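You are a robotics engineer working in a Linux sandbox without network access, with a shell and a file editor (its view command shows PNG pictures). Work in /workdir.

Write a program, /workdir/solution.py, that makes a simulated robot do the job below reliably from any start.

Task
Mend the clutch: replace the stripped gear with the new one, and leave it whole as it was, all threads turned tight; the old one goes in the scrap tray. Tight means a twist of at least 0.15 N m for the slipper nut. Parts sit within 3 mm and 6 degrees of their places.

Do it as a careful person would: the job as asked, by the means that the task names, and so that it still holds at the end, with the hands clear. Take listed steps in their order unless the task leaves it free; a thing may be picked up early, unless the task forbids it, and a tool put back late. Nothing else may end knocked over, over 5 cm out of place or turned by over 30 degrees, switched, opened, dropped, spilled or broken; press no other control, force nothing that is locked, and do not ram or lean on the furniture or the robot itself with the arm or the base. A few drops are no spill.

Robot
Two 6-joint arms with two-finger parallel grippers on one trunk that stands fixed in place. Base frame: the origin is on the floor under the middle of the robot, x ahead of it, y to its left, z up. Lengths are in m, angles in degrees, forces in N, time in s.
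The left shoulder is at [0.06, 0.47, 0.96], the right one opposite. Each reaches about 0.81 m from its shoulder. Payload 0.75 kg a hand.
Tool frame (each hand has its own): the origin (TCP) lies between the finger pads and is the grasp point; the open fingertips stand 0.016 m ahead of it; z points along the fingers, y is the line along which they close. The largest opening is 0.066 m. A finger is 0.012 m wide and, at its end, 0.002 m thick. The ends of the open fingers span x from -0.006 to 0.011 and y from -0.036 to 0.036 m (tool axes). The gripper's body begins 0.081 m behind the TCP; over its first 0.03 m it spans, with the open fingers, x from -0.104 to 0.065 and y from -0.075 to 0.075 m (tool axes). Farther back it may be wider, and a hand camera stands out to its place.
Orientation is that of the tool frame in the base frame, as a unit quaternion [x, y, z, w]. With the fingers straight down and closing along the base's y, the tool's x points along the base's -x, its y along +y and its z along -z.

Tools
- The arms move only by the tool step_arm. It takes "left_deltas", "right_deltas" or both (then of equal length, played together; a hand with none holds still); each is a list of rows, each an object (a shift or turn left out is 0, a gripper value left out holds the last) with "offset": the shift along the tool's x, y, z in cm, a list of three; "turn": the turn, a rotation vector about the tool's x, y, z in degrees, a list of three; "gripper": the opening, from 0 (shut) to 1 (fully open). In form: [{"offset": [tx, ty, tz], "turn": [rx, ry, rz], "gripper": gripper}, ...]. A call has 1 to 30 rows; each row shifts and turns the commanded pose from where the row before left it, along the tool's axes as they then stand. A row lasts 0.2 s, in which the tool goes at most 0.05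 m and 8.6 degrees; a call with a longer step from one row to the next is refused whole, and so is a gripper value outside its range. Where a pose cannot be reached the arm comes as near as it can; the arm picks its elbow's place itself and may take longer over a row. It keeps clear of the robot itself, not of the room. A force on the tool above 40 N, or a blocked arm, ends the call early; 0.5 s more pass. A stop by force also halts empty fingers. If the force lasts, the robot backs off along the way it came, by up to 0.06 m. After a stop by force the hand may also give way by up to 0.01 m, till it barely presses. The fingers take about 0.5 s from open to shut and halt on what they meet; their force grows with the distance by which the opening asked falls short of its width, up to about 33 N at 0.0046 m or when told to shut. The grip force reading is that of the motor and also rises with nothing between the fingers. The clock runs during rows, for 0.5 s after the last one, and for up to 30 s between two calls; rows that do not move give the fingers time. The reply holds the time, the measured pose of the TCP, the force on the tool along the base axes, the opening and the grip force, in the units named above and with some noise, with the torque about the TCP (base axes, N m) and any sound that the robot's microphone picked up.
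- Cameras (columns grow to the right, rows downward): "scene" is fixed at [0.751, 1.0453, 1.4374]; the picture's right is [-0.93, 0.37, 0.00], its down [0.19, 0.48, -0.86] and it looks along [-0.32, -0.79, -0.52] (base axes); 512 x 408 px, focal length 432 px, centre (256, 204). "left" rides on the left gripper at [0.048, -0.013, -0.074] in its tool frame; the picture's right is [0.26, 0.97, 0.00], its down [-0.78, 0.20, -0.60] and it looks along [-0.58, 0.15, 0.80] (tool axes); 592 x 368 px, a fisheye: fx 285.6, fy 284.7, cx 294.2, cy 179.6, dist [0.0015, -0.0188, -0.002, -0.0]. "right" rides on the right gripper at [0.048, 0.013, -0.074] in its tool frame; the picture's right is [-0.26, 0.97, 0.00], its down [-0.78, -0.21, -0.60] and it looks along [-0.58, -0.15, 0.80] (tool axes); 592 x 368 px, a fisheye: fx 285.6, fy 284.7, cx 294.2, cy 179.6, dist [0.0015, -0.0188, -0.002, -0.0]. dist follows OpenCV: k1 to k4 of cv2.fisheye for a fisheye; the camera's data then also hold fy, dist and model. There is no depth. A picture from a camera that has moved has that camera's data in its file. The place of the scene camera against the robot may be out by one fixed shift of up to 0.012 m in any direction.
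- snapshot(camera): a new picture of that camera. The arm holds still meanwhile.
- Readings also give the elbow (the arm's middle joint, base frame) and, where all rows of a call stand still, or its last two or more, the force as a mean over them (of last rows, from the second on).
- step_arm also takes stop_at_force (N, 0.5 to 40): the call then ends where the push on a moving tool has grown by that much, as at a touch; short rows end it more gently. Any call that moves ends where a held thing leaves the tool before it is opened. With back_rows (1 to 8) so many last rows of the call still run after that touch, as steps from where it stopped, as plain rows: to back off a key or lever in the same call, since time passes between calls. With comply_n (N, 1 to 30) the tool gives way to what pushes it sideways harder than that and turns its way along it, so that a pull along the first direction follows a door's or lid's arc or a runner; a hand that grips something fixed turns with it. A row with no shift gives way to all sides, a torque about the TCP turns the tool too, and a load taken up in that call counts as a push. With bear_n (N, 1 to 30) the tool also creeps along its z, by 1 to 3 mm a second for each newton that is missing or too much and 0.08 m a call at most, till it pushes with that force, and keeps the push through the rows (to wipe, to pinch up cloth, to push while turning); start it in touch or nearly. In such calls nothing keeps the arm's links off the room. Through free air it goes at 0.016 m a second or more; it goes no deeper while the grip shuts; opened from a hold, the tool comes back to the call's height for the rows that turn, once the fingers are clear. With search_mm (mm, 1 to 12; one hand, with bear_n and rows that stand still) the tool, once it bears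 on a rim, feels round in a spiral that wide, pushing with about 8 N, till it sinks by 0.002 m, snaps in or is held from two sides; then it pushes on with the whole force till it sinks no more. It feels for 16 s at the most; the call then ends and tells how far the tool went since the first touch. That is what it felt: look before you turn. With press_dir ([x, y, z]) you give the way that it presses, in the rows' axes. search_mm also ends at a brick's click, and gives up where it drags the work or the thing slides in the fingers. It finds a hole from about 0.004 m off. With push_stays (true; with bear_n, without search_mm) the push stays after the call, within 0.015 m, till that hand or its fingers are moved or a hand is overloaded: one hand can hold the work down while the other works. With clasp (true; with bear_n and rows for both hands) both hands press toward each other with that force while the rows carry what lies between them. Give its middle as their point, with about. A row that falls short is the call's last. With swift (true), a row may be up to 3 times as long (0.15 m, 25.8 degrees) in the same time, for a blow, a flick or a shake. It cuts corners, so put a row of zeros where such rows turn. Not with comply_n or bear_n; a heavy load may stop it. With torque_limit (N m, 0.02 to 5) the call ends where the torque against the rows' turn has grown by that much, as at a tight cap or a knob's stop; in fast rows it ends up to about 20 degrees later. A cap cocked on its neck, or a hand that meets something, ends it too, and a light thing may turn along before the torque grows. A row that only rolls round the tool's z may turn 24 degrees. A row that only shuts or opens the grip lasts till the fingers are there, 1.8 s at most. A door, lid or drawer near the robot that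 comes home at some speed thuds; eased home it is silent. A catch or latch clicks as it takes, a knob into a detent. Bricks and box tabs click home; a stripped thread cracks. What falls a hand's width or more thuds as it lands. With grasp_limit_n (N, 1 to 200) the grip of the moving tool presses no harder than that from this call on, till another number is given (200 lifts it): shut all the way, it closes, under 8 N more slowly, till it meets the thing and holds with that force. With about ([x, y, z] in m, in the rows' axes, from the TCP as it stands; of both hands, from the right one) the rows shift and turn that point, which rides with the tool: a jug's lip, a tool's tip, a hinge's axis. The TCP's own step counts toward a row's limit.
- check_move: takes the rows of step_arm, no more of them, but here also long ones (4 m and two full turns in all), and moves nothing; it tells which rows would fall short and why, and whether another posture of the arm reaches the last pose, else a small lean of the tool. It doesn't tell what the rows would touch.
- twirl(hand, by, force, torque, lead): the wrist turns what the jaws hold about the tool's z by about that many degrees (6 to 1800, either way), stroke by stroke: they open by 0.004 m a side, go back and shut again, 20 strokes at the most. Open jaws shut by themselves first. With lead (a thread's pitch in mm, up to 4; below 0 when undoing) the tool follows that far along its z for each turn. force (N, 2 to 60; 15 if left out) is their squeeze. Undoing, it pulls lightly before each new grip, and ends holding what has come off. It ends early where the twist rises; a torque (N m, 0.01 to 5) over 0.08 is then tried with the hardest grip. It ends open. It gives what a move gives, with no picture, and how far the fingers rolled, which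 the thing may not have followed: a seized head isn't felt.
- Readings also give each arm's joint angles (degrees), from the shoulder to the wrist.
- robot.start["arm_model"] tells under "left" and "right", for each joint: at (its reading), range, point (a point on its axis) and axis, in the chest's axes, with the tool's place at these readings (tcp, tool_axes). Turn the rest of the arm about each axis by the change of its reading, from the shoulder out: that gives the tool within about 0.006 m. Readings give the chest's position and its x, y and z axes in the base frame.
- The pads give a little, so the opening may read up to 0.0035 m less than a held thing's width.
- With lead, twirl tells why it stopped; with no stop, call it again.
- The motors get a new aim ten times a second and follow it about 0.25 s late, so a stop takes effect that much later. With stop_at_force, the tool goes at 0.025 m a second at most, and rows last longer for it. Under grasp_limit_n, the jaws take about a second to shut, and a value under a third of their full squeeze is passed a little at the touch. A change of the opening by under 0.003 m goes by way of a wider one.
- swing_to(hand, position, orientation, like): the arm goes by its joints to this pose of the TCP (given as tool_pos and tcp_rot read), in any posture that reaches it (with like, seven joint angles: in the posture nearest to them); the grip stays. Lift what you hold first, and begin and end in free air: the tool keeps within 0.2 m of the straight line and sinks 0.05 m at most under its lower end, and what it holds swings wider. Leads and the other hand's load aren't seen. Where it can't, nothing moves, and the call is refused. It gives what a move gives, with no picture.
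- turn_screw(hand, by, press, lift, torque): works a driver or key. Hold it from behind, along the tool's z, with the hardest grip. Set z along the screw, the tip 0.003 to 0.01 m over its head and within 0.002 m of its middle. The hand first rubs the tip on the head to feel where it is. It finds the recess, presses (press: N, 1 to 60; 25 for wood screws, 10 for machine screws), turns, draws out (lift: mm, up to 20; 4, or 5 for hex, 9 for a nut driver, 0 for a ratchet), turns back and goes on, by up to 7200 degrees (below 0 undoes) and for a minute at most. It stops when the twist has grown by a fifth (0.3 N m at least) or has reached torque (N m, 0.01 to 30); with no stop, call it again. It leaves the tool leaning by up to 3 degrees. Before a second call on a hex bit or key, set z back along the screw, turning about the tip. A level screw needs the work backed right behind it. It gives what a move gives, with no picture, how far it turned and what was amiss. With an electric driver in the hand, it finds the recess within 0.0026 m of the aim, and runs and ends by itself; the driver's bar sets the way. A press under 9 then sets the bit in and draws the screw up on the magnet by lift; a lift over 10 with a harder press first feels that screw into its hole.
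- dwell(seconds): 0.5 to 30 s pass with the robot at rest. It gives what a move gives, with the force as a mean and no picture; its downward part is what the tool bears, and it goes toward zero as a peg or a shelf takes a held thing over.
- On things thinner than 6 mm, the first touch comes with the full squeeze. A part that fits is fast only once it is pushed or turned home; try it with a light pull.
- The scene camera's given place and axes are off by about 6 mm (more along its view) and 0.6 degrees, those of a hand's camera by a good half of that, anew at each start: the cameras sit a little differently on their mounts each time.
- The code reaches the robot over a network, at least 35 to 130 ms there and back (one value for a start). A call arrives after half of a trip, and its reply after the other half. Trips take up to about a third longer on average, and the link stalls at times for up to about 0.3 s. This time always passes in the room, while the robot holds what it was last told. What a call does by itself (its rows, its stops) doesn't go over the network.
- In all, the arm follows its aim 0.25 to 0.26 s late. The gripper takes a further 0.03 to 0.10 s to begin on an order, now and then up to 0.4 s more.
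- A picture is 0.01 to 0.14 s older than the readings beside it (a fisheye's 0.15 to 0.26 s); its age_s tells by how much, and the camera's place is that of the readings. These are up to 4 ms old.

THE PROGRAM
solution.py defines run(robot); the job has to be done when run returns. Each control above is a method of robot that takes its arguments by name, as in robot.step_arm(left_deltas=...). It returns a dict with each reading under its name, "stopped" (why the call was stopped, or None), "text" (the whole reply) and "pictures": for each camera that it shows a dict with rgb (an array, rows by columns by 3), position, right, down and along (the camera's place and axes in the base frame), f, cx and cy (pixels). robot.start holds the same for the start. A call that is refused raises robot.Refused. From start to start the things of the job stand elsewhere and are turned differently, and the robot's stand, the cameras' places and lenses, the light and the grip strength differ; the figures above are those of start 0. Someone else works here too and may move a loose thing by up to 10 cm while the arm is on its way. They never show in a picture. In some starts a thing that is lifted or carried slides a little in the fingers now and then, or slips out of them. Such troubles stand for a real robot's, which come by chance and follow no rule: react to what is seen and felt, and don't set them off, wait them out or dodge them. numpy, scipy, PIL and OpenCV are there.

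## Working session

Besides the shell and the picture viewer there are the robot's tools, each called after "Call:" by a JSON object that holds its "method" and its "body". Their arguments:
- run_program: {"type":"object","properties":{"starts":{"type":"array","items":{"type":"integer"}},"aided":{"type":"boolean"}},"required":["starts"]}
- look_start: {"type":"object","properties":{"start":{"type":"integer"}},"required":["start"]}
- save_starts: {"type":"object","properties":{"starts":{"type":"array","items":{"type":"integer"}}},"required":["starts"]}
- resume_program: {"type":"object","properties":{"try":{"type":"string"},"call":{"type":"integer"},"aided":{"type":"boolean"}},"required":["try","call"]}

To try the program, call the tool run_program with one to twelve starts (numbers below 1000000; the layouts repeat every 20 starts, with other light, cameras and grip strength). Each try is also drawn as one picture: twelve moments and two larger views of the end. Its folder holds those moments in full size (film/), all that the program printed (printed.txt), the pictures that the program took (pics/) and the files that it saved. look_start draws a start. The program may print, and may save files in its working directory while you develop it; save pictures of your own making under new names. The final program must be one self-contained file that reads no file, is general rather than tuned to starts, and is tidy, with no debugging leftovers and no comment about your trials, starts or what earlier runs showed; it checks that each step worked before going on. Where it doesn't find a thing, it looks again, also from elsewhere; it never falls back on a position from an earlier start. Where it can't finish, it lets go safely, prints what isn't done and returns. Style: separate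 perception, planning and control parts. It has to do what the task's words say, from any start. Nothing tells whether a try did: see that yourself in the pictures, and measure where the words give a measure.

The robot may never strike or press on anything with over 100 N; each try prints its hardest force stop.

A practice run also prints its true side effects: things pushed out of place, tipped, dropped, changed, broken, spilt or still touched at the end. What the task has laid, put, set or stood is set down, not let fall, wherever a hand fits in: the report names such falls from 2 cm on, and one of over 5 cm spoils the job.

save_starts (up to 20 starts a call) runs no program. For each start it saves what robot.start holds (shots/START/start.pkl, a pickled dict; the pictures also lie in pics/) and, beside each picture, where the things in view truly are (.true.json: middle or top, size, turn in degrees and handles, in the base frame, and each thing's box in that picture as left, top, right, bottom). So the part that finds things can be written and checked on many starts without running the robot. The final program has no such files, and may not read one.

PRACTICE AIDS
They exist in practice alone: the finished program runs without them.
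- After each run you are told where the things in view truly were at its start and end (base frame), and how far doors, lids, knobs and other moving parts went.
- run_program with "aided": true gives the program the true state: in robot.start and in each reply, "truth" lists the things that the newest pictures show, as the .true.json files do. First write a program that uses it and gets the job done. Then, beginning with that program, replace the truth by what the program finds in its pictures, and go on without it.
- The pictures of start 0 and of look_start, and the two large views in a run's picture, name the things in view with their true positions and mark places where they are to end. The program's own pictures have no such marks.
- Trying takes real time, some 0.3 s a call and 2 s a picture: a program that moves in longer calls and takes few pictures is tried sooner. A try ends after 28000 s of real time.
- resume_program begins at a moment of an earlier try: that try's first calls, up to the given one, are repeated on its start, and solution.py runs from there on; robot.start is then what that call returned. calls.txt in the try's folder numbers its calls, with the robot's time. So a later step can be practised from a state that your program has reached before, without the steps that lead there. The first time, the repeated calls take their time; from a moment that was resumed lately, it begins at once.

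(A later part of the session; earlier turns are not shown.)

Call:
{"method": "run_program", "body": {"starts": [45,50,51,58,64,67,70,71,73,75,78,79], "aided": true}}

```text
start 45: the program ran to its end; ended at 1007 s after 916 calls; force stops 0; side effects: none; picture: runs/020_start45/film.png
truly, at the start (base frame, m): new gear middle [0.391, 0.044, 0.854], turned 175.0 degrees; pressure plate middle [0.318, 0.16, 0.925], turned -90.0 degrees; slipper spring middle [0.318, 0.16, 0.938], turned -90.0 degrees; spring retainer middle [0.318, 0.16, 0.949], turned -90.0 degrees; slipper nut middle [0.318, 0.16, 0.958], turned -90.0 degrees; stripped gear middle [0.318, 0.16, 0.915], turned -90.0 degrees; scrap tray top [0.286, -0.135, 0.854], turned -112.0 degrees; steering wheel middle [0.516, 0.306, 1.002], turned to 0.0 degrees (shut 0.0, open 35.0); steering trim knob middle [0.557, 0.318, 1.043], turned to -0.0 degrees (shut -90.0, open 90.0); transmitter power switch middle [0.557, 0.367, 1.042], slid to 0.0 (shut 0.0, open 0.008); scrap tray middle [0.286, -0.135, 0.86], turned -112.0 degrees; gearbox middle [0.328, 0.16, 0.906], turned -90.0 degrees; radio transmitter middle [0.56, 0.332, 0.966], turned -90.0 degrees; throttle trigger middle [0.56, 0.359, 0.951], turned to -0.0 degrees (shut 0.0, open 24.0); yellow-ringed spare front wheel middle [0.51, 0.2, 0.867], turned -90.0 degrees; truing lever middle [0.576, 0.053, 1.005], turned to -0.0 degrees (shut 0.0, open 28.0)
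truly, at the end (base frame, m): new gear middle [0.318, 0.16, 0.915], turned -145.0 degrees; pressure plate middle [0.318, 0.16, 0.925], turned -108.0 degrees; slipper spring middle [0.318, 0.16, 0.938], turned -93.0 degrees; slipper nut middle [0.318, 0.16, 0.958], turned -48.0 degrees; stripped gear middle [0.287, -0.132, 0.858], turned -115.0 degrees; scrap tray top [0.286, -0.135, 0.854], turned -112.0 degrees; steering wheel middle [0.516, 0.306, 1.002], turned to 0.0 degrees (shut 0.0, open 35.0); steering trim knob middle [0.557, 0.318, 1.043], turned to -0.0 degrees (shut -90.0, open 90.0); clutch leaflet middle [0.339, 0.606, 0.983], turned -85.0 degrees; gearbox middle [0.328, 0.16, 0.906], turned -90.0 degrees; radio transmitter middle [0.56, 0.332, 0.966], turned -90.0 degrees; throttle trigger middle [0.56, 0.359, 0.951], turned to -0.0 degrees (shut 0.0, open 24.0); scrap tray middle [0.286, -0.135, 0.86], turned -112.0 degrees; yellow-ringed spare front wheel middle [0.51, 0.2, 0.867], turned -90.0 degrees
truly, parts that move: steering wheel turns from 0 (shut) to 35 (open) degrees: 0 at the start, 0 to 0 on the way, 0 at the end; steering trim knob turns from -90 (shut) to 90 (open) degrees: -0 at the start, -0 to -0 on the way, -0 at the end; transmitter power switch slides from 0 (shut) to 8 (open) mm: 0 at the start, 0 to 0 on the way, 0 at the end; throttle trigger turns from 0 (shut) to 24 (open) degrees: -0 at the start, -0 to -0 on the way, -0 at the end; truing lever turns from 0 (shut) to 28 (open) degrees: -0 at the start, -0 to -0 on the way, -0 at the end; truer arbor turns from 0 (shut) to 360 (open) degrees: -0 at the start, -0 to -0 on the way, -0 at the end; truer switch slides from 0 (shut) to 12 (open) mm: 0 at the start, 0 to 0 on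 the way, 0 at the end
342 Setback: the new gear is not seen where it was.
519 Setback: the pressure plate has left the fingers.
916 The clutch is mended.

start 50: the program ran to its end; ended at 1074 s after 962 calls; force stops 0; side effects: none; picture: runs/020_start50/film.png
truly, at the start (base frame, m): new gear middle [0.494, -0.09, 0.854], turned 29.0 degrees; pressure plate middle [0.368, 0.11, 0.925], turned -90.0 degrees; slipper nut middle [0.368, 0.11, 0.958], turned -90.0 degrees; stripped gear middle [0.368, 0.11, 0.915], turned -90.0 degrees; scrap tray top [0.376, -0.13, 0.854], turned 100.0 degrees; gearbox middle [0.378, 0.11, 0.906], turned -90.0 degrees; scrap tray middle [0.376, -0.13, 0.86], turned 100.0 degrees; steering wheel middle [0.566, 0.256, 1.002], turned to 0.0 degrees (shut 0.0, open 35.0); steering trim knob middle [0.607, 0.268, 1.043], turned to -0.0 degrees (shut -90.0, open 90.0); transmitter power switch middle [0.607, 0.317, 1.042], slid to 0.0 (shut 0.0, open 0.008); yellow-ringed spare front wheel middle [0.56, 0.15, 0.867], turned -90.0 degrees; radio transmitter middle [0.61, 0.282, 0.966], turned -90.0 degrees; throttle trigger middle [0.61, 0.309, 0.951], turned to -0.0 degrees (shut 0.0, open 24.0); truing lever middle [0.626, 0.003, 1.005], turned to -0.0 degrees (shut 0.0, open 28.0); clutch leaflet middle [0.409, 0.495, 0.983], turned -93.0 degrees; truer arbor middle [0.633, -0.02, 0.92], turned to -0.0 degrees (shut 0.0, open 360.0)
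truly, at the end (base frame, m): new gear middle [0.368, 0.11, 0.915], turned 87.0 degrees; pressure plate middle [0.368, 0.11, 0.925], turned -104.0 degrees; slipper spring middle [0.367, 0.11, 0.938], turned -98.0 degrees; slipper nut middle [0.367, 0.11, 0.958], turned -79.0 degrees; stripped gear middle [0.373, -0.128, 0.858], turned -117.0 degrees; scrap tray top [0.376, -0.13, 0.854], turned 100.0 degrees; clutch leaflet middle [0.409, 0.495, 0.983], turned -93.0 degrees; steering trim knob middle [0.607, 0.268, 1.043], turned to -0.0 degrees (shut -90.0, open 90.0); scrap tray middle [0.376, -0.13, 0.86], turned 100.0 degrees; gearbox middle [0.377, 0.11, 0.906], turned -90.0 degrees; throttle trigger middle [0.61, 0.309, 0.951], turned to -0.0 degrees (shut 0.0, open 24.0); radio transmitter middle [0.61, 0.282, 0.966], turned -90.0 degrees
truly, parts that move: steering wheel turns from 0 (shut) to 35 (open) degrees: 0 at the start, 0 to 0 on the way, 0 at the end; steering trim knob turns from -90 (shut) to 90 (open) degrees: -0 at the start, -0 to -0 on the way, -0 at the end; transmitter power switch slides from 0 (shut) to 8 (open) mm: 0 at the start, 0 to 0 on the way, 0 at the end; throttle trigger turns from 0 (shut) to 24 (open) degrees: -0 at the start, -0 to -0 on the way, -0 at the end; truing lever turns from 0 (shut) to 28 (open) degrees: -0 at the start, -0 to -0 on the way, -0 at the end; truer arbor turns from 0 (shut) to 360 (open) degrees: -0 at the start, -0 to -0 on the way, -0 at the end; truer switch slides from 0 (shut) to 12 (open) mm: 0 at the start, 0 to 0 on the way, 0 at the end
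962 The clutch is mended.

start 51: the program ran to its end; ended at 1037 s after 879 calls; force stops 0; side effects: none; picture: runs/020_start51/film.png
truly, at the start (base frame, m): new gear middle [0.337, -0.047, 0.854], turned 13.0 degrees; pressure plate middle [0.368, 0.11, 0.925], turned -90.0 degrees; slipper spring middle [0.368, 0.11, 0.938], turned -90.0 degrees; spring retainer middle [0.368, 0.11, 0.949], turned -90.0 degrees; slipper nut middle [0.368, 0.11, 0.958], turned -90.0 degrees; stripped gear middle [0.368, 0.11, 0.915], turned -90.0 degrees; scrap tray top [0.378, -0.176, 0.854], turned 102.0 degrees; scrap tray middle [0.378, -0.176, 0.86], turned 102.0 degrees; gearbox middle [0.378, 0.11, 0.906], turned -90.0 degrees; steering wheel middle [0.566, 0.256, 1.002], turned to 0.0 degrees (shut 0.0, open 35.0); steering trim knob middle [0.607, 0.268, 1.043], turned to -0.0 degrees (shut -90.0, open 90.0); transmitter power switch middle [0.607, 0.317, 1.042], slid to 0.0 (shut 0.0, open 0.008); truing lever middle [0.626, 0.003, 1.005], turned to -0.0 degrees (shut 0.0, open 28.0); radio transmitter middle [0.61, 0.282, 0.966], turned -90.0 degrees; yellow-ringed spare front wheel middle [0.56, 0.15, 0.867], turned -90.0 degrees; truer switch middle [0.594, 0.054, 0.89], slid to 0.0 (shut 0.0, open 0.012)
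truly, at the end (base frame, m): new gear middle [0.367, 0.11, 0.915], turned 63.0 degrees; pressure plate middle [0.368, 0.11, 0.925], turned -92.0 degrees; slipper spring middle [0.367, 0.109, 0.938], turned -42.0 degrees; slipper nut middle [0.368, 0.11, 0.958], turned -59.0 degrees; stripped gear middle [0.378, -0.176, 0.858], turned -110.0 degrees; scrap tray top [0.378, -0.176, 0.854], turned 102.0 degrees; clutch leaflet middle [0.382, 0.536, 0.983], turned -86.0 degrees; steering wheel middle [0.566, 0.256, 1.002], turned to 0.0 degrees (shut 0.0, open 35.0); steering trim knob middle [0.607, 0.268, 1.043], turned to -0.0 degrees (shut -90.0, open 90.0); scrap tray middle [0.378, -0.176, 0.86], turned 102.0 degrees; gearbox middle [0.378, 0.11, 0.906], turned -90.0 degrees; throttle trigger middle [0.61, 0.309, 0.951], turned to -0.0 degrees (shut 0.0, open 24.0); radio transmitter middle [0.61, 0.282, 0.966], turned -90.0 degrees
truly, parts that move: steering wheel turns from 0 (shut) to 35 (open) degrees: 0 at the start, 0 to 0 on the way, 0 at the end; steering trim knob turns from -90 (shut) to 90 (open) degrees: -0 at the start, -0 to -0 on the way, -0 at the end; transmitter power switch slides from 0 (shut) to 8 (open) mm: 0 at the start, 0 to 0 on the way, 0 at the end; truing lever turns from 0 (shut) to 28 (open) degrees: -0 at the start, -0 to -0 on the way, -0 at the end; truer switch slides from 0 (shut) to 12 (open) mm: 0 at the start, 0 to 0 on the way, 0 at the end; truer arbor turns from 0 (shut) to 360 (open) degrees: -0 at the start, -0 to -0 on the way, -0 at the end; throttle trigger turns from 0 (shut) to 24 (open) degrees: -0 at the start, -0 to -0 on the way, -0 at the end
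879 The clutch is mended.

start 58: the program ran to its end; ended at 1125 s after 1022 calls; force stops 0; side effects: none; picture: runs/020_start58/film.png
truly, at the start (base frame, m): new gear middle [0.308, -0.118, 0.854], turned -113.0 degrees; pressure plate middle [0.368, 0.06, 0.925], turned -90.0 degrees; slipper spring middle [0.368, 0.06, 0.938], turned -90.0 degrees; spring retainer middle [0.368, 0.06, 0.949], turned -90.0 degrees; slipper nut middle [0.368, 0.06, 0.958], turned -90.0 degrees; stripped gear middle [0.368, 0.06, 0.915], turned -90.0 degrees; scrap tray top [0.424, -0.172, 0.854], turned -74.0 degrees; gearbox middle [0.378, 0.06, 0.906], turned -90.0 degrees; steering wheel middle [0.566, 0.206, 1.002], turned to 0.0 degrees (shut 0.0, open 35.0); scrap tray middle [0.424, -0.172, 0.86], turned -74.0 degrees; steering trim knob middle [0.607, 0.218, 1.043], turned to -0.0 degrees (shut -90.0, open 90.0); transmitter power switch middle [0.607, 0.267, 1.042], slid to 0.0 (shut 0.0, open 0.008); radio transmitter middle [0.61, 0.232, 0.966], turned -90.0 degrees; clutch leaflet middle [0.391, 0.464, 0.983], turned -91.0 degrees; throttle trigger middle [0.61, 0.259, 0.951], turned to -0.0 degrees (shut 0.0, open 24.0); yellow-ringed spare front wheel middle [0.56, 0.1, 0.867], turned -90.0 degrees
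truly, at the end (base frame, m): new gear middle [0.363, 0.059, 0.915], turned 75.0 degrees; pressure plate middle [0.363, 0.06, 0.925], turned -98.0 degrees; slipper spring middle [0.363, 0.059, 0.938], turned -96.0 degrees; slipper nut middle [0.363, 0.059, 0.958], turned 53.0 degrees; stripped gear middle [0.422, -0.173, 0.858], turned -80.0 degrees; scrap tray top [0.424, -0.172, 0.854], turned -74.0 degrees; clutch leaflet middle [0.391, 0.464, 0.983], turned -91.0 degrees; scrap tray middle [0.424, -0.172, 0.86], turned -74.0 degrees; throttle trigger middle [0.61, 0.259, 0.951], turned to -0.0 degrees (shut 0.0, open 24.0); radio transmitter middle [0.61, 0.232, 0.966], turned -90.0 degrees; gearbox middle [0.373, 0.059, 0.906], turned -93.0 degrees
truly, parts that move: steering wheel turns from 0 (shut) to 35 (open) degrees: 0 at the start, 0 to 0 on the way, 0 at the end; steering trim knob turns from -90 (shut) to 90 (open) degrees: -0 at the start, -0 to -0 on the way, -0 at the end; transmitter power switch slides from 0 (shut) to 8 (open) mm: 0 at the start, 0 to 0 on the way, 0 at the end; throttle trigger turns from 0 (shut) to 24 (open) degrees: -0 at the start, -0 to -0 on the way, -0 at the end; truing lever turns from 0 (shut) to 28 (open) degrees: -0 at the start, -0 to -0 on the way, -0 at the end; truer arbor turns from 0 (shut) to 360 (open) degrees: -0 at the start, -0 to -0 on the way, -0 at the end; truer switch slides from 0 (shut) to 12 (open) mm: 0 at the start, 0 to 0 on the way, 0 at the end
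179 Setback: the left hand stays 1.8 mm off its goal.
1022 The clutch is mended.

start 64: the program ran to its end; ended at 947 s after 839 calls; force stops 0; side effects: none; picture: runs/020_start64/film.png
truly, at the start (base frame, m): new gear middle [0.474, 0.022, 0.854], turned 133.0 degrees; pressure plate middle [0.368, 0.21, 0.925], turned -90.0 degrees; slipper spring middle [0.368, 0.21, 0.938], turned -90.0 degrees; slipper nut middle [0.368, 0.21, 0.958], turned -90.0 degrees; stripped gear middle [0.368, 0.21, 0.915], turned -90.0 degrees; scrap tray top [0.338, -0.051, 0.854], turned 113.0 degrees; steering wheel middle [0.566, 0.356, 1.002], turned to 0.0 degrees (shut 0.0, open 35.0); steering trim knob middle [0.607, 0.368, 1.043], turned to -0.0 degrees (shut -90.0, open 90.0); transmitter power switch middle [0.607, 0.417, 1.042], slid to 0.0 (shut 0.0, open 0.008); gearbox middle [0.378, 0.21, 0.906], turned -90.0 degrees; radio transmitter middle [0.61, 0.382, 0.966], turned -90.0 degrees; throttle trigger middle [0.61, 0.409, 0.951], turned to -0.0 degrees (shut 0.0, open 24.0); yellow-ringed spare front wheel middle [0.56, 0.25, 0.867], turned -90.0 degrees; clutch leaflet middle [0.397, 0.636, 0.983], turned -86.0 degrees; truing lever middle [0.626, 0.103, 1.005], turned to -0.0 degrees (shut 0.0, open 28.0); truer arbor middle [0.633, 0.08, 0.92], turned to -0.0 degrees (shut 0.0, open 360.0)
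truly, at the end (base frame, m): new gear middle [0.365, 0.21, 0.915], turned 169.0 degrees; pressure plate middle [0.365, 0.209, 0.925], turned -101.0 degrees; slipper spring middle [0.365, 0.209, 0.938], turned -94.0 degrees; slipper nut middle [0.365, 0.21, 0.958], turned -62.0 degrees; stripped gear middle [0.337, -0.05, 0.858], turned -78.0 degrees; scrap tray top [0.338, -0.051, 0.854], turned 113.0 degrees; steering wheel middle [0.566, 0.356, 1.002], turned to 0.0 degrees (shut 0.0, open 35.0); gearbox middle [0.375, 0.209, 0.906], turned -92.0 degrees; steering trim knob middle [0.607, 0.368, 1.043], turned to -0.0 degrees (shut -90.0, open 90.0); clutch leaflet middle [0.397, 0.636, 0.983], turned -86.0 degrees; radio transmitter middle [0.61, 0.382, 0.966], turned -90.0 degrees; yellow-ringed spare front wheel middle [0.56, 0.25, 0.867], turned -90.0 degrees; scrap tray middle [0.338, -0.051, 0.86], turned 113.0 degrees
truly, parts that move: steering wheel turns from 0 (shut) to 35 (open) degrees: 0 at the start, 0 to 0 on the way, 0 at the end; steering trim knob turns from -90 (shut) to 90 (open) degrees: -0 at the start, -0 to -0 on the way, -0 at the end; transmitter power switch slides from 0 (shut) to 8 (open) mm: 0 at the start, 0 to 0 on the way, 0 at the end; throttle trigger turns from 0 (shut) to 24 (open) degrees: -0 at the start, -0 to -0 on the way, -0 at the end; truing lever turns from 0 (shut) to 28 (open) degrees: -0 at the start, -0 to -0 on the way, -0 at the end; truer arbor turns from 0 (shut) to 360 (open) degrees: -0 at the start, -0 to -0 on the way, -0 at the end; truer switch slides from 0 (shut) to 12 (open) mm: 0 at the start, 0 to 0 on the way, 0 at the end
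839 The clutch is mended.

start 67: the program ran to its end; ended at 146 s after 86 calls; force stops 0; side effects: none; picture: runs/020_start67/film.png
truly, at the start (base frame, m): new gear middle [0.54, 0.129, 0.854], turned -168.0 degrees; pressure plate middle [0.418, 0.21, 0.925], turned -90.0 degrees; slipper nut middle [0.418, 0.21, 0.958], turned -90.0 degrees; stripped gear middle [0.418, 0.21, 0.915], turned -90.0 degrees; scrap tray top [0.495, -0.007, 0.854], turned 38.0 degrees; gearbox middle [0.428, 0.21, 0.906], turned -90.0 degrees; steering wheel middle [0.616, 0.356, 1.002], turned to 0.0 degrees (shut 0.0, open 35.0); steering trim knob middle [0.657, 0.368, 1.043], turned to -0.0 degrees (shut -90.0, open 90.0); transmitter power switch middle [0.657, 0.417, 1.042], slid to 0.0 (shut 0.0, open 0.008); radio transmitter middle [0.66, 0.382, 0.966], turned -90.0 degrees; yellow-ringed spare front wheel middle [0.61, 0.25, 0.867], turned -90.0 degrees; truing lever middle [0.676, 0.103, 1.005], turned to -0.0 degrees (shut 0.0, open 28.0)
truly, at the end (base frame, m): new gear middle [0.54, 0.129, 0.854], turned -168.0 degrees; pressure plate middle [0.418, 0.21, 0.925], turned -90.0 degrees; slipper spring middle [0.418, 0.21, 0.938], turned -90.0 degrees; slipper nut middle [0.418, 0.21, 0.958], turned -90.0 degrees; stripped gear middle [0.418, 0.21, 0.915], turned -90.0 degrees; scrap tray top [0.495, -0.007, 0.854], turned 38.0 degrees; gearbox middle [0.428, 0.21, 0.906], turned -90.0 degrees; steering wheel middle [0.616, 0.356, 1.002], turned to 0.0 degrees (shut 0.0, open 35.0); steering trim knob middle [0.657, 0.368, 1.043], turned to -0.0 degrees (shut -90.0, open 90.0); clutch leaflet middle [0.458, 0.673, 0.983],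 turned -90.0 degrees
truly, parts that move: steering wheel turns from 0 (shut) to 35 (open) degrees: 0 at the start, 0 to 0 on the way, 0 at the end; steering trim knob turns from -90 (shut) to 90 (open) degrees: -0 at the start, -0 to -0 on the way, -0 at the end; transmitter power switch slides from 0 (shut) to 8 (open) mm: 0 at the start, 0 to 0 on the way, 0 at the end; truing lever turns from 0 (shut) to 28 (open) degrees: -0 at the start, -0 to -0 on the way, -0 at the end; truer arbor turns from 0 (shut) to 360 (open) degrees: -0 at the start, -0 to -0 on the way, -0 at the end; truer switch slides from 0 (shut) to 12 (open) mm: 0 at the start, 0 to 0 on the way, 0 at the end; throttle trigger turns from 0 (shut) to 24 (open) degrees: -0 at the start, -0 to -0 on the way, -0 at the end
30 Setback: the new gear is not seen where it was.
53 Setback: the new gear is nowhere to be seen.
61 Setback: the new gear is not seen where it was.
83 Setback: the new gear is nowhere to be seen.
86 Not done: lay the new gear ready; unscrew the slipper nut; put the slipper nut on the bench; put the spring retainer on the bench; put the spring on the bench; put the pressure plate on the bench; put the stripped gear in the scrap tray; put the new gear on the shaft; put the pressure plate on the shaft; put the spring on the shaft; put the spring retainer on the shaft; put the slipper nut on the shaft; tighten the slipper nut.

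start 70: the program ran to its end; ended at 951 s after 820 calls; force stops 2, the hardest at 44 N; side effects: none; picture: runs/020_start70/film.png
truly, at the start (base frame, m): new gear middle [0.494, -0.09, 0.854], turned 29.0 degrees; pressure plate middle [0.368, 0.11, 0.925], turned -90.0 degrees; slipper spring middle [0.368, 0.11, 0.938], turned -90.0 degrees; spring retainer middle [0.368, 0.11, 0.949], turned -90.0 degrees; slipper nut middle [0.368, 0.11, 0.958], turned -90.0 degrees; stripped gear middle [0.368, 0.11, 0.915], turned -90.0 degrees; scrap tray top [0.376, -0.13, 0.854], turned 100.0 degrees; scrap tray middle [0.376, -0.13, 0.86], turned 100.0 degrees; gearbox middle [0.378, 0.11, 0.906], turned -90.0 degrees; steering wheel middle [0.566, 0.256, 1.002], turned to 0.0 degrees (shut 0.0, open 35.0); steering trim knob middle [0.607, 0.268, 1.043], turned to -0.0 degrees (shut -90.0, open 90.0); transmitter power switch middle [0.607, 0.317, 1.042], slid to 0.0 (shut 0.0, open 0.008); yellow-ringed spare front wheel middle [0.56, 0.15, 0.867], turned -90.0 degrees; radio transmitter middle [0.61, 0.282, 0.966], turned -90.0 degrees; truing lever middle [0.626, 0.003, 1.005], turned to -0.0 degrees (shut 0.0, open 28.0); throttle trigger middle [0.61, 0.309, 0.951], turned to -0.0 degrees (shut 0.0, open 24.0)
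truly, at the end (base frame, m): new gear middle [0.368, 0.11, 0.915], turned 108.0 degrees; pressure plate middle [0.368, 0.11, 0.925], turned -92.0 degrees; slipper spring middle [0.368, 0.109, 0.938], turned -94.0 degrees; spring retainer middle [0.368, 0.11, 0.949], turned -91.0 degrees; slipper nut middle [0.318, 0.22, 0.855], turned 59.0 degrees; stripped gear middle [0.375, -0.128, 0.858], turned -116.0 degrees; scrap tray top [0.376, -0.13, 0.854], turned 100.0 degrees; clutch leaflet middle [0.409, 0.495, 0.983], turned -93.0 degrees; steering wheel middle [0.566, 0.256, 1.002], turned to 0.0 degrees (shut 0.0, open 35.0); steering trim knob middle [0.607, 0.268, 1.043], turned to -0.0 degrees (shut -90.0, open 90.0); gearbox middle [0.378, 0.11, 0.906], turned -90.0 degrees; scrap tray middle [0.376, -0.13, 0.86], turned 100.0 degrees; throttle trigger middle [0.61, 0.309, 0.951], turned to -0.0 degrees (shut 0.0, open 24.0); radio transmitter middle [0.61, 0.282, 0.966], turned -90.0 degrees
truly, parts that move: steering wheel turns from 0 (shut) to 35 (open) degrees: 0 at the start, 0 to 0 on the way, 0 at the end; steering trim knob turns from -90 (shut) to 90 (open) degrees: -0 at the start, -0 to -0 on the way, -0 at the end; transmitter power switch slides from 0 (shut) to 8 (open) mm: 0 at the start, 0 to 0 on the way, 0 at the end; truing lever turns from 0 (shut) to 28 (open) degrees: -0 at the start, -0 to -0 on the way, -0 at the end; throttle trigger turns from 0 (shut) to 24 (open) degrees: -0 at the start, -0 to -0 on the way, -0 at the end; truer switch slides from 0 (shut) to 12 (open) mm: 0 at the start, 0 to 0 on the way, 0 at the end; truer arbor turns from 0 (shut) to 360 (open) degrees: -0 at the start, -0 to -0 on the way, -0 at the end
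708 Setback: the slipper nut is not seen where it was.
726 Setback: the left arm stopped: stopped in row 2 (left hand): the force on the tool passed its limit at 40 N (the readings are from after the stop); the commanded pose is now the measured one.
742 Setback: the left arm stopped: stopped in row 1 (left hand): the force on the tool passed its limit at 44 N (the readings are from after the stop); the commanded pose is now the measured one.
817 Setback: the slipper nut is not seen on its seat.
820 Not done: put the slipper nut on the shaft; tighten the slipper nut.

start 71: the program ran to its end; ended at 1182 s after 1097 calls; force stops 0; side effects: none; picture: runs/020_start71/film.png
truly, at the start (base frame, m): new gear middle [0.337, -0.047, 0.854], turned 13.0 degrees; pressure plate middle [0.368, 0.11, 0.925], turned -90.0 degrees; slipper spring middle [0.368, 0.11, 0.938], turned -90.0 degrees; spring retainer middle [0.368, 0.11, 0.949], turned -90.0 degrees; slipper nut middle [0.368, 0.11, 0.958], turned -90.0 degrees; stripped gear middle [0.368, 0.11, 0.915], turned -90.0 degrees; scrap tray top [0.378, -0.176, 0.854], turned 102.0 degrees; gearbox middle [0.378, 0.11, 0.906], turned -90.0 degrees; scrap tray middle [0.378, -0.176, 0.86], turned 102.0 degrees; steering wheel middle [0.566, 0.256, 1.002], turned to 0.0 degrees (shut 0.0, open 35.0); steering trim knob middle [0.607, 0.268, 1.043], turned to -0.0 degrees (shut -90.0, open 90.0); transmitter power switch middle [0.607, 0.317, 1.042], slid to 0.0 (shut 0.0, open 0.008); yellow-ringed spare front wheel middle [0.56, 0.15, 0.867], turned -90.0 degrees; radio transmitter middle [0.61, 0.282, 0.966], turned -90.0 degrees; throttle trigger middle [0.61, 0.309, 0.951], turned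 to -0.0 degrees (shut 0.0, open 24.0); truing lever middle [0.626, 0.003, 1.005], turned to -0.0 degrees (shut 0.0, open 28.0)
truly, at the end (base frame, m): new gear middle [0.368, 0.11, 0.915], turned 62.0 degrees; pressure plate middle [0.368, 0.11, 0.925], turned -93.0 degrees; slipper spring middle [0.367, 0.109, 0.938], turned -93.0 degrees; slipper nut middle [0.368, 0.11, 0.958], turned -118.0 degrees; stripped gear middle [0.375, -0.178, 0.858], turned -102.0 degrees; clutch leaflet middle [0.382, 0.536, 0.983], turned -86.0 degrees; scrap tray middle [0.378, -0.176, 0.86], turned 102.0 degrees; gearbox middle [0.378, 0.11, 0.906], turned -90.0 degrees; throttle trigger middle [0.61, 0.309, 0.951], turned to -0.0 degrees (shut 0.0, open 24.0); radio transmitter middle [0.61, 0.282, 0.966], turned -90.0 degrees
truly, parts that move: steering wheel turns from 0 (shut) to 35 (open) degrees: 0 at the start, 0 to 0 on the way, 0 at the end; steering trim knob turns from -90 (shut) to 90 (open) degrees: -0 at the start, -0 to -0 on the way, -0 at the end; transmitter power switch slides from 0 (shut) to 8 (open) mm: 0 at the start, 0 to 0 on the way, 0 at the end; throttle trigger turns from 0 (shut) to 24 (open) degrees: -0 at the start, -0 to -0 on the way, -0 at the end; truing lever turns from 0 (shut) to 28 (open) degrees: -0 at the start, -0 to -0 on the way, -0 at the end; truer arbor turns from 0 (shut) to 360 (open) degrees: -0 at the start, -0 to -0 on the way, -0 at the end; truer switch slides from 0 (shut) to 12 (open) mm: 0 at the start, 0 to 0 on the way, 0 at the end
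1097 The clutch is mended.

start 73: the program ran to its end; ended at 142 s after 87 calls; force stops 0; side effects: none; picture: runs/020_start73/film.png
truly, at the start (base frame, m): new gear middle [0.482, -0.05, 0.854], turned 136.0 degrees; pressure plate middle [0.368, 0.16, 0.925], turned -90.0 degrees; slipper spring middle [0.368, 0.16, 0.938], turned -90.0 degrees; spring retainer middle [0.368, 0.16, 0.949], turned -90.0 degrees; slipper nut middle [0.368, 0.16, 0.958], turned -90.0 degrees; stripped gear middle [0.368, 0.16, 0.915], turned -90.0 degrees; scrap tray top [0.367, -0.048, 0.854], turned -96.0 degrees; scrap tray middle [0.367, -0.048, 0.86], turned -96.0 degrees; steering wheel middle [0.566, 0.306, 1.002], turned to 0.0 degrees (shut 0.0, open 35.0); gearbox middle [0.378, 0.16, 0.906], turned -90.0 degrees; steering trim knob middle [0.607, 0.318, 1.043], turned to -0.0 degrees (shut -90.0, open 90.0); transmitter power switch middle [0.607, 0.367, 1.042], slid to 0.0 (shut 0.0, open 0.008); truing lever middle [0.626, 0.053, 1.005], turned to -0.0 degrees (shut 0.0, open 28.0); radio transmitter middle [0.61, 0.332, 0.966], turned -90.0 degrees; throttle trigger middle [0.61, 0.359, 0.951], turned to -0.0 degrees (shut 0.0, open 24.0); yellow-ringed spare front wheel middle [0.56, 0.2, 0.867], turned -90.0 degrees
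truly, at the end (base frame, m): new gear middle [0.482, -0.05, 0.854], turned 136.0 degrees; pressure plate middle [0.368, 0.16, 0.925], turned -90.0 degrees; slipper spring middle [0.368, 0.16, 0.938], turned -90.0 degrees; spring retainer middle [0.368, 0.16, 0.949], turned -90.0 degrees; slipper nut middle [0.368, 0.16, 0.958], turned -90.0 degrees; stripped gear middle [0.368, 0.16, 0.915], turned -90.0 degrees; scrap tray top [0.367, -0.048, 0.854], turned -96.0 degrees; steering wheel middle [0.566, 0.306, 1.002], turned to 0.0 degrees (shut 0.0, open 35.0); clutch leaflet middle [0.415, 0.595, 0.983], turned -90.0 degrees; steering trim knob middle [0.607, 0.318, 1.043], turned to -0.0 degrees (shut -90.0, open 90.0); gearbox middle [0.378, 0.16, 0.906], turned -90.0 degrees; throttle trigger middle [0.61, 0.359, 0.951], turned to -0.0 degrees (shut 0.0, open 24.0); radio transmitter middle [0.61, 0.332, 0.966], turned -90.0 degrees
truly, parts that move: steering wheel turns from 0 (shut) to 35 (open) degrees: 0 at the start, 0 to 0 on the way, 0 at the end; steering trim knob turns from -90 (shut) to 90 (open) degrees: -0 at the start, -0 to -0 on the way, -0 at the end; transmitter power switch slides from 0 (shut) to 8 (open) mm: 0 at the start, 0 to 0 on the way, 0 at the end; truing lever turns from 0 (shut) to 28 (open) degrees: -0 at the start, -0 to -0 on the way, -0 at the end; throttle trigger turns from 0 (shut) to 24 (open) degrees: -0 at the start, -0 to -0 on the way, -0 at the end; truer switch slides from 0 (shut) to 12 (open) mm: 0 at the start, 0 to 0 on the way, 0 at the end; truer arbor turns from 0 (shut) to 360 (open) degrees: -0 at the start, -0 to -0 on the way, -0 at the end
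32 Setback: the new gear is not seen where it was.
53 Setback: the new gear is nowhere to be seen.
61 Setback: the new gear is not seen where it was.
84 Setback: the new gear is nowhere to be seen.
87 Not done: lay the new gear ready; unscrew the slipper nut; put the slipper nut on the bench; put the spring retainer on the bench; put the spring on the bench; put the pressure plate on the bench; put the stripped gear in the scrap tray; put the new gear on the shaft; put the pressure plate on the shaft; put the spring on the shaft; put the spring retainer on the shaft; put the slipper nut on the shaft; tighten the slipper nut.

start 75: the program ran to its end; ended at 985 s after 905 calls; force stops 0; side effects: none; picture: runs/020_start75/film.png
truly, at the start (base frame, m): new gear middle [0.386, 0.0, 0.854], turned -3.0 degrees; pressure plate middle [0.318, 0.11, 0.925], turned -90.0 degrees; slipper spring middle [0.318, 0.11, 0.938], turned -90.0 degrees; spring retainer middle [0.318, 0.11, 0.949], turned -90.0 degrees; slipper nut middle [0.318, 0.11, 0.958], turned -90.0 degrees; stripped gear middle [0.318, 0.11, 0.915], turned -90.0 degrees; scrap tray top [0.398, -0.113, 0.854], turned -103.0 degrees; steering wheel middle [0.516, 0.256, 1.002], turned to 0.0 degrees (shut 0.0, open 35.0); steering trim knob middle [0.557, 0.268, 1.043], turned to -0.0 degrees (shut -90.0, open 90.0); transmitter power switch middle [0.557, 0.317, 1.042], slid to 0.0 (shut 0.0, open 0.008); radio transmitter middle [0.56, 0.282, 0.966], turned -90.0 degrees; gearbox middle [0.328, 0.11, 0.906], turned -90.0 degrees; scrap tray middle [0.398, -0.113, 0.86], turned -103.0 degrees; throttle trigger middle [0.56, 0.309, 0.951], turned to -0.0 degrees (shut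 0.0, open 24.0); yellow-ringed spare front wheel middle [0.51, 0.15, 0.867], turned -90.0 degrees; truing lever middle [0.576, 0.003, 1.005], turned to -0.0 degrees (shut 0.0, open 28.0)
truly, at the end (base frame, m): new gear middle [0.318, 0.11, 0.915], turned 156.0 degrees; pressure plate middle [0.318, 0.11, 0.925], turned -99.0 degrees; slipper spring middle [0.317, 0.11, 0.938], turned -93.0 degrees; slipper nut middle [0.318, 0.11, 0.958], turned -60.0 degrees; stripped gear middle [0.397, -0.11, 0.858], turned -105.0 degrees; scrap tray top [0.398, -0.114, 0.854], turned -103.0 degrees; steering wheel middle [0.516, 0.256, 1.002], turned to 0.0 degrees (shut 0.0, open 35.0); transmitter power switch middle [0.557, 0.317, 1.042], slid to 0.0 (shut 0.0, open 0.008); steering trim knob middle [0.557, 0.268, 1.043], turned to -0.0 degrees (shut -90.0, open 90.0); clutch leaflet middle [0.325, 0.604, 0.983], turned -91.0 degrees; throttle trigger middle [0.56, 0.309, 0.951], turned to -0.0 degrees (shut 0.0, open 24.0); radio transmitter middle [0.56, 0.282, 0.966], turned -90.0 degrees; gearbox middle [0.328, 0.11, 0.906], turned -90.0 degrees; scrap tray middle [0.398, -0.114, 0.86], turned -103.0 degrees; sanding block middle [0.54, -0.215, 0.865], turned 0.0 degrees; yellow-ringed spare front wheel middle [0.51, 0.15, 0.867], turned -90.0 degrees
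truly, parts that move: steering wheel turns from 0 (shut) to 35 (open) degrees: 0 at the start, 0 to 0 on the way, 0 at the end; steering trim knob turns from -90 (shut) to 90 (open) degrees: -0 at the start, -0 to -0 on the way, -0 at the end; transmitter power switch slides from 0 (shut) to 8 (open) mm: 0 at the start, 0 to 0 on the way, 0 at the end; throttle trigger turns from 0 (shut) to 24 (open) degrees: -0 at the start, -0 to -0 on the way, -0 at the end; truing lever turns from 0 (shut) to 28 (open) degrees: -0 at the start, -0 to -0 on the way, -0 at the end; truer arbor turns from 0 (shut) to 360 (open) degrees: -0 at the start, -0 to -0 on the way, -0 at the end; truer switch slides from 0 (shut) to 12 (open) mm: 0 at the start, 0 to 0 on the way, 0 at the end
905 The clutch is mended.

start 78: the program ran to its end; ended at 1395 s after 1249 calls; force stops 0; side effects: none; picture: runs/020_start78/film.png
truly, at the start (base frame, m): new gear middle [0.308, -0.118, 0.854], turned -113.0 degrees; pressure plate middle [0.368, 0.06, 0.925], turned -90.0 degrees; slipper spring middle [0.368, 0.06, 0.938], turned -90.0 degrees; slipper nut middle [0.368, 0.06, 0.958], turned -90.0 degrees; stripped gear middle [0.368, 0.06, 0.915], turned -90.0 degrees; scrap tray top [0.424, -0.172, 0.854], turned -74.0 degrees; gearbox middle [0.378, 0.06, 0.906], turned -90.0 degrees; scrap tray middle [0.424, -0.172, 0.86], turned -74.0 degrees; steering wheel middle [0.566, 0.206, 1.002], turned to 0.0 degrees (shut 0.0, open 35.0); steering trim knob middle [0.607, 0.218, 1.043], turned to -0.0 degrees (shut -90.0, open 90.0); yellow-ringed spare front wheel middle [0.56, 0.1, 0.867], turned -90.0 degrees; transmitter power switch middle [0.607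, 0.267, 1.042], slid to 0.0 (shut 0.0, open 0.008); truing lever middle [0.626, -0.047, 1.005], turned to -0.0 degrees (shut 0.0, open 28.0); radio transmitter middle [0.61, 0.232, 0.966], turned -90.0 degrees; throttle trigger middle [0.61, 0.259, 0.951], turned to -0.0 degrees (shut 0.0, open 24.0); clutch leaflet middle [0.391, 0.464, 0.983], turned -91.0 degrees
truly, at the end (base frame, m): new gear middle [0.366, 0.06, 0.915], turned -55.0 degrees; pressure plate middle [0.366, 0.06, 0.925], turned -103.0 degrees; slipper spring middle [0.366, 0.06, 0.938], turned -96.0 degrees; slipper nut middle [0.366, 0.06, 0.958], turned -106.0 degrees; stripped gear middle [0.421, -0.172, 0.858], turned -79.0 degrees; scrap tray top [0.424, -0.172, 0.854], turned -74.0 degrees; clutch leaflet middle [0.391, 0.464, 0.983], turned -91.0 degrees; steering wheel middle [0.566, 0.206, 1.002], turned to 0.0 degrees (shut 0.0, open 35.0); steering trim knob middle [0.607, 0.218, 1.043], turned to -0.0 degrees (shut -90.0, open 90.0); scrap tray middle [0.424, -0.172, 0.86], turned -74.0 degrees; throttle trigger middle [0.61, 0.259, 0.951], turned to -0.0 degrees (shut 0.0, open 24.0); radio transmitter middle [0.61, 0.232, 0.966], turned -90.0 degrees; gearbox middle [0.376, 0.06, 0.906], turned -92.0 degrees
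truly, parts that move: steering wheel turns from 0 (shut) to 35 (open) degrees: 0 at the start, 0 to 0 on the way, 0 at the end; steering trim knob turns from -90 (shut) to 90 (open) degrees: -0 at the start, -0 to -0 on the way, -0 at the end; transmitter power switch slides from 0 (shut) to 8 (open) mm: 0 at the start, 0 to 0 on the way, 0 at the end; truing lever turns from 0 (shut) to 28 (open) degrees: -0 at the start, -0 to -0 on the way, -0 at the end; throttle trigger turns from 0 (shut) to 24 (open) degrees: -0 at the start, -0 to -0 on the way, -0 at the end; truer switch slides from 0 (shut) to 12 (open) mm: 0 at the start, 0 to 0 on the way, 0 at the end; truer arbor turns from 0 (shut) to 360 (open) degrees: -0 at the start, -0 to -0 on the way, -0 at the end
584 Setback: the pressure plate is not seen where it was.
612 Setback: the fingers closed to 15 mm, which is not the pressure plate's width.
769 Setback: the pressure plate stops above its seat.
1249 The clutch is mended.

start 79: the program ran to its end; ended at 1231 s after 1067 calls; force stops 0; side effects: none; picture: runs/020_start79/film.png
truly, at the start (base frame, m): new gear middle [0.468, 0.036, 0.854], turned -22.0 degrees; pressure plate middle [0.418, 0.16, 0.925], turned -90.0 degrees; slipper spring middle [0.418, 0.16, 0.938], turned -90.0 degrees; spring retainer middle [0.418, 0.16, 0.949], turned -90.0 degrees; slipper nut middle [0.418, 0.16, 0.958], turned -90.0 degrees; stripped gear middle [0.418, 0.16, 0.915], turned -90.0 degrees; scrap tray top [0.471, -0.105, 0.854], turned -160.0 degrees; steering wheel middle [0.616, 0.306, 1.002], turned to 0.0 degrees (shut 0.0, open 35.0); gearbox middle [0.428, 0.16, 0.906], turned -90.0 degrees; steering trim knob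 middle [0.657, 0.318, 1.043], turned to -0.0 degrees (shut -90.0, open 90.0); transmitter power switch middle [0.657, 0.367, 1.042], slid to 0.0 (shut 0.0, open 0.008); scrap tray middle [0.471, -0.105, 0.86], turned -160.0 degrees; radio transmitter middle [0.66, 0.332, 0.966], turned -90.0 degrees; throttle trigger middle [0.66, 0.359, 0.951], turned to -0.0 degrees (shut 0.0, open 24.0); yellow-ringed spare front wheel middle [0.61, 0.2, 0.867], turned -90.0 degrees; clutch leaflet middle [0.443, 0.667, 0.983], turned -95.0 degrees
truly, at the end (base frame, m): new gear middle [0.416, 0.159, 0.915], turned 13.0 degrees; pressure plate middle [0.416, 0.159, 0.925], turned -93.0 degrees; slipper spring middle [0.416, 0.158, 0.938], turned -96.0 degrees; slipper nut middle [0.415, 0.159, 0.958], turned -125.0 degrees; stripped gear middle [0.467, -0.106, 0.858], turned -142.0 degrees; scrap tray top [0.471, -0.105, 0.854], turned -160.0 degrees; steering wheel middle [0.616, 0.306, 1.002], turned to 0.0 degrees (shut 0.0, open 35.0); gearbox middle [0.425, 0.159, 0.906], turned -92.0 degrees; transmitter power switch middle [0.657, 0.367, 1.042], slid to 0.0 (shut 0.0, open 0.008); steering trim knob middle [0.657, 0.318, 1.043], turned to -0.0 degrees (shut -90.0, open 90.0); clutch leaflet middle [0.443, 0.667, 0.983], turned -95.0 degrees
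truly, parts that move: steering wheel turns from 0 (shut) to 35 (open) degrees: 0 at the start, 0 to 0 on the way, 0 at the end; steering trim knob turns from -90 (shut) to 90 (open) degrees: -0 at the start, -0 to -0 on the way, -0 at the end; transmitter power switch slides from 0 (shut) to 8 (open) mm: 0 at the start, 0 to 0 on the way, 0 at the end; throttle trigger turns from 0 (shut) to 24 (open) degrees: -0 at the start, -0 to -0 on the way, -0 at the end; truing lever turns from 0 (shut) to 28 (open) degrees: -0 at the start, -0 to -0 on the way, -0 at the end; truer arbor turns from 0 (shut) to 360 (open) degrees: -0 at the start, -0 to -0 on the way, -0 at the end; truer switch slides from 0 (shut) to 12 (open) mm: 0 at the start, 0 to 0 on the way, 0 at the end
167 Setback: the left hand stays 2.2 mm off its goal.
254 Setback: the slipper nut has left the fingers.
555 Setback: the fingers touched 7 mm from the height of the bench.
1067 The clutch is mended.
```

```bash
cd /workdir; cat dev/tr.sh; dev/tr.sh 020_start67 0 62 | cut -c1-200; dev/tr.sh 020_start73 20 34 | cut -c1-200; dev/tr.sh 020_start45 335 352 | cut -c1-200
```

```text
#!/bin/sh
# tr.sh run from to
awk -v a=$2 -v b=$3 '$1>=a && $1<=b' /workdir/runs/$1/trace.txt | sed -E 's/^ *([0-9]+) +[0-9.]+ /\1 /; s/ +/ /g; s/ -> None//; s/\[ /[/g' | grep -Ev "${4:-XXXX}" | cut -c1-150
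0 > survey 
3 > calibrate left [412.11 223.21 -4.8 ] (stripped gear,pressure plate,spring,spring retainer)
17 cal [0.04 -0.84 -0.34 -1.29 -3.7 3.95] [2.14 0.61 2.39] [436.03 211.86 7.69 -0.41 -1.11 0.35] [3.55 0.77 1.83 1.89 2.73 1.7 ] 6
17 take_stock v1 [0] tray None whi(557,132)
17 take_stock v2 [0] tray None whi(557,132)
17 take_stock v3 [0] tray None whi(558,131)
17 take_stock v4 [0] tray None whi(557,131)
17 take_stock v5 [0] tray [513.16 -6.23 -0. ] whi(557,131)
17 take_stock v6 [0] tray [513.16 -6.23 -0. ] whi(557,131)
17 > search [436.03 211.86 0. ] the scrap tray
19 take_stock v7 [0] tray [511. -3.84 -0.01] whi(555,132)
21 take_stock v8 [0] tray [514.97 -4.7 -0.08] whi(558,130)
23 take_stock v9 [0] tray [514.97 -4.7 -0.08] whi(557,132)
23 > locate new gear [557.53 132.34 -0.01]
23 > search [557.53 132.34 -0.01] the new gear
25 take_stock v10 [0] tray [516.44 -4.25 -0. ] whi(558,131)
27 confirm new gear -> True [1] [558.35 130.42 -0.02]
27 > bring new gear on the shaft
27 > take_from_bench new gear on the shaft
30 confirm new gear -> False [1] None
30 PRINT Setback: the new gear is not seen where it was.
30 > bring new gear on the shaft
30 > recover new gear
30 > locate new gear [552.37 130.08 55.62]
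30 > search [552.37 130.08 55.62] the new gear
34 take_stock v13 [0] tray [514.17 -5.53 -0.02] 
36 take_stock v14 [0] tray [516.2 -4.63 -0.05] 
38 take_stock v15 [0] tray [516.2 -4.63 -0.05] 
42 take_stock v16 [0] tray [516.2 -4.63 -0.05] 
44 take_stock v17 [0] tray [514.45 -1.68 -0.02] 
47 take_stock v18 [0] tray [516.22 -3.38 -0.02] 
49 take_stock v19 [0] tray [515.85 -3.32 -0.02] 
53 take_stock v20 [0] tray [515.85 -3.32 -0.02] 
53 PRINT Setback: the new gear is nowhere to be seen.
53 > bring new gear on the shaft
53 > recover new gear
53 > locate new gear [536.34 111.21 213.17]
53 > search [536.34 111.21 213.17] the new gear
56 take_stock v21 [0] tray [513.56 -5.11 -0.01] whi(557,131)
58 confirm new gear -> True [1] [558.4 130.59 -0.02]
58 > take_from_bench new gear on the shaft
61 confirm new gear -> False [1] None
61 PRINT Setback: the new gear is not seen where it was.
61 > bring new gear on the shaft
61 > recover new gear
61 > locate new gear [551.82 128.26 57.02]
61 > search [551.82 128.26 57.02] the new gear
21 take_stock v7 [0] tray [361.84 -48.14 -0.06] whi(475,-50)
23 take_stock v8 [0] tray [359.79 -49.91 -0.04] whi(476,-52)
25 take_stock v9 [0] tray [359.79 -49.91 -0.04] whi(476,-52)
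25 > locate new gear [476.73 -52.51 -0.01]
25 > search [476.73 -52.51 -0.01] the new gear
27 take_stock v10 [0] tray [360.13 -49.74 -0.04] whi(476,-53)
29 confirm new gear -> True [1] [476.4 -53.75 -0.01]
29 > bring new gear on the shaft
29 > take_from_bench new gear on the shaft
32 confirm new gear -> False [1] None
32 PRINT Setback: the new gear is not seen where it was.
32 > bring new gear on the shaft
32 > recover new gear
32 > locate new gear [474.72 -48.18 56.22]
32 > search [474.72 -48.18 56.22] the new gear
337 TRUTH v36 stripped gear [287. -132. 8.] tilt 0
337 confirm stripped gear -> True [1] [300.73 -127.57 4. ]
337 > bring new gear on the shaft
337 > take_from_bench new gear on the shaft
342 TRUTH v37 new gear [449. 31. 4.] tilt 0
342 confirm new gear -> False [1] None
342 PRINT Setback: the new gear is not seen where it was.
342 > bring new gear on the shaft
342 > recover new gear
342 > locate new gear [404.86 54.11 52.26]
342 > search [404.86 54.11 52.26] the new gear
346 take_stock v38 [0] tray [298.69 -127.63 -0.03] bra(335,283) bla(440,194) red(276,267) blu(396,281) tan(300,-127) whi(459,39)
348 confirm new gear -> True [1] [459.69 38.63 -0.01]
348 > take_from_bench new gear on the shaft
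351 confirm new gear -> True [1] [459.48 39. 0.01]
```

```bash
cd /workdir && dev/tr.sh 020_start70 700 820 | cut -c1-220
```

```text
700 feel left [367.96 108.88 113.08] -> 0.28 [9] [-0.11 0.25 0.5 -0.48 -0.29 0.02]
704 TRUTH v56 spring retainer [368. 110. 99.] tilt 0
704 track_gearbox v56 -> True [0] [365.63 108.65 -0.01 0.02 -0.06 0.1 ] [365.5 108.62 112.99]
704 is_on_shaft v56 spring retainer -> True [0] [0.86 0.89 0.95] [-0.43 0.32 95.14]
704 > bring slipper nut on the shaft
704 > take_from_bench slipper nut on the shaft
708 TRUTH v57 slipper nut [505. 166. 5.] tilt 0
708 confirm slipper nut -> False [1] None
708 PRINT Setback: the slipper nut is not seen where it was.
708 > bring slipper nut on the shaft
708 > recover slipper nut
708 > locate slipper nut [482.28 114.32 56.94]
708 > search [482.28 114.32 56.94] the slipper nut
712 take_stock v58 [0] tray [372.08 -129.82 -0.03] tan(372,-129) bra(502,164)
714 confirm slipper nut -> True [1] [502.97 164.17 -0.01]
714 > take_from_bench slipper nut on the shaft
717 confirm slipper nut -> True [1] [502.56 164.85 -0.01]
726 STOP stopped in row 2 (left hand): the force on the tool passed its limit at 40 N (the readings are from after the stop); the commanded pose is no
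726 PRINT Setback: the left arm stopped: stopped in row 2 (left hand): the force on the tool passed its limit at 40 N (the readings are from after the
726 > bring slipper nut on the shaft
726 > take_from_bench slipper nut on the shaft
728 TRUTH v61 yellow-ringed spare front wheel [562. 149. 17.] tilt 0
728 confirm slipper nut -> True [1] [502.89 164.26 -0.02]
742 STOP stopped in row 1 (left hand): the force on the tool passed its limit at 44 N (the readings are from after the stop); the commanded pose is no
742 PRINT Setback: the left arm stopped: stopped in row 1 (left hand): the force on the tool passed its limit at 44 N (the readings are from after the
742 > bring slipper nut on the shaft
742 > take_from_bench slipper nut on the shaft
744 TRUTH v62 yellow-ringed spare front wheel [567. 148. 17.] tilt 0
744 confirm slipper nut -> True [1] [502.71 164.5 -0.01]
750 settle left [502.4 161.51 22.49] 1.00 [5] [-1.16 -0.1 0.8 0.2 0.15 -0.12]
756 feel left [502.4 161.51 15.99] -> 0.52 [6] [-1.71 -0.15 0.53 -0.06 -0.01 -0.05]
762 settle left [502.4 161.51 19.01] 0.60 [6] [-0.47 0.42 0.6 0.11 -0.12 -0.1 ]
763 seize slipper nut left/0 [502.4 161.51 19.01] [7] [4.02 0. 20.58 0. 0.25 0.04] o=24.4
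764 > put_on_shaft slipper nut
769 TRUTH v63 slipper nut [355. 114. 131.] tilt 0
769 TRUTH v63 yellow-ringed spare front wheel [571. 147. 17.] tilt 0
769 held v63 [0.6 0.2 0.27 -0.15 0.44] 0.91 o=24.4
769 track_gearbox v63 -> True [0] [365.62 108.83 -0.21 -0.01 -0.06 0.12] [365.51 108.85 112.79]
776 settle left [368.6 108.06 136.14] 0.60 [6] [-0.09 -0.3 0.91 -0.23 -0.2 -0.04]
808 feel left [368.6 108.06 129.14] -> -0.69 [32] [0.55 0.07 -0.69 -0.19 -0.46 0.09]
813 feel left [368.6 108.06 128.94] -> -8.72 [5] [-1.28 2.38 8.72 0.6 0.19 0.11]
817 TRUTH v64 slipper nut [318. 220. 5.] tilt 180
817 track_gearbox v64 -> True [0] [365.8 108.86 0.13 0. -0.01 0.18] [365.78 108.86 113.13]
817 is_on_shaft v64 slipper nut -> False [0] [0.48 0.31 0.7 ] [-0.65 0.12 108.53]
817 PRINT Setback: the slipper nut is not seen on its seat.
820 PRINT Not done: put the slipper nut on the shaft; tighten the slipper nut.
820 END real 1435 cpu 36 views 65
```

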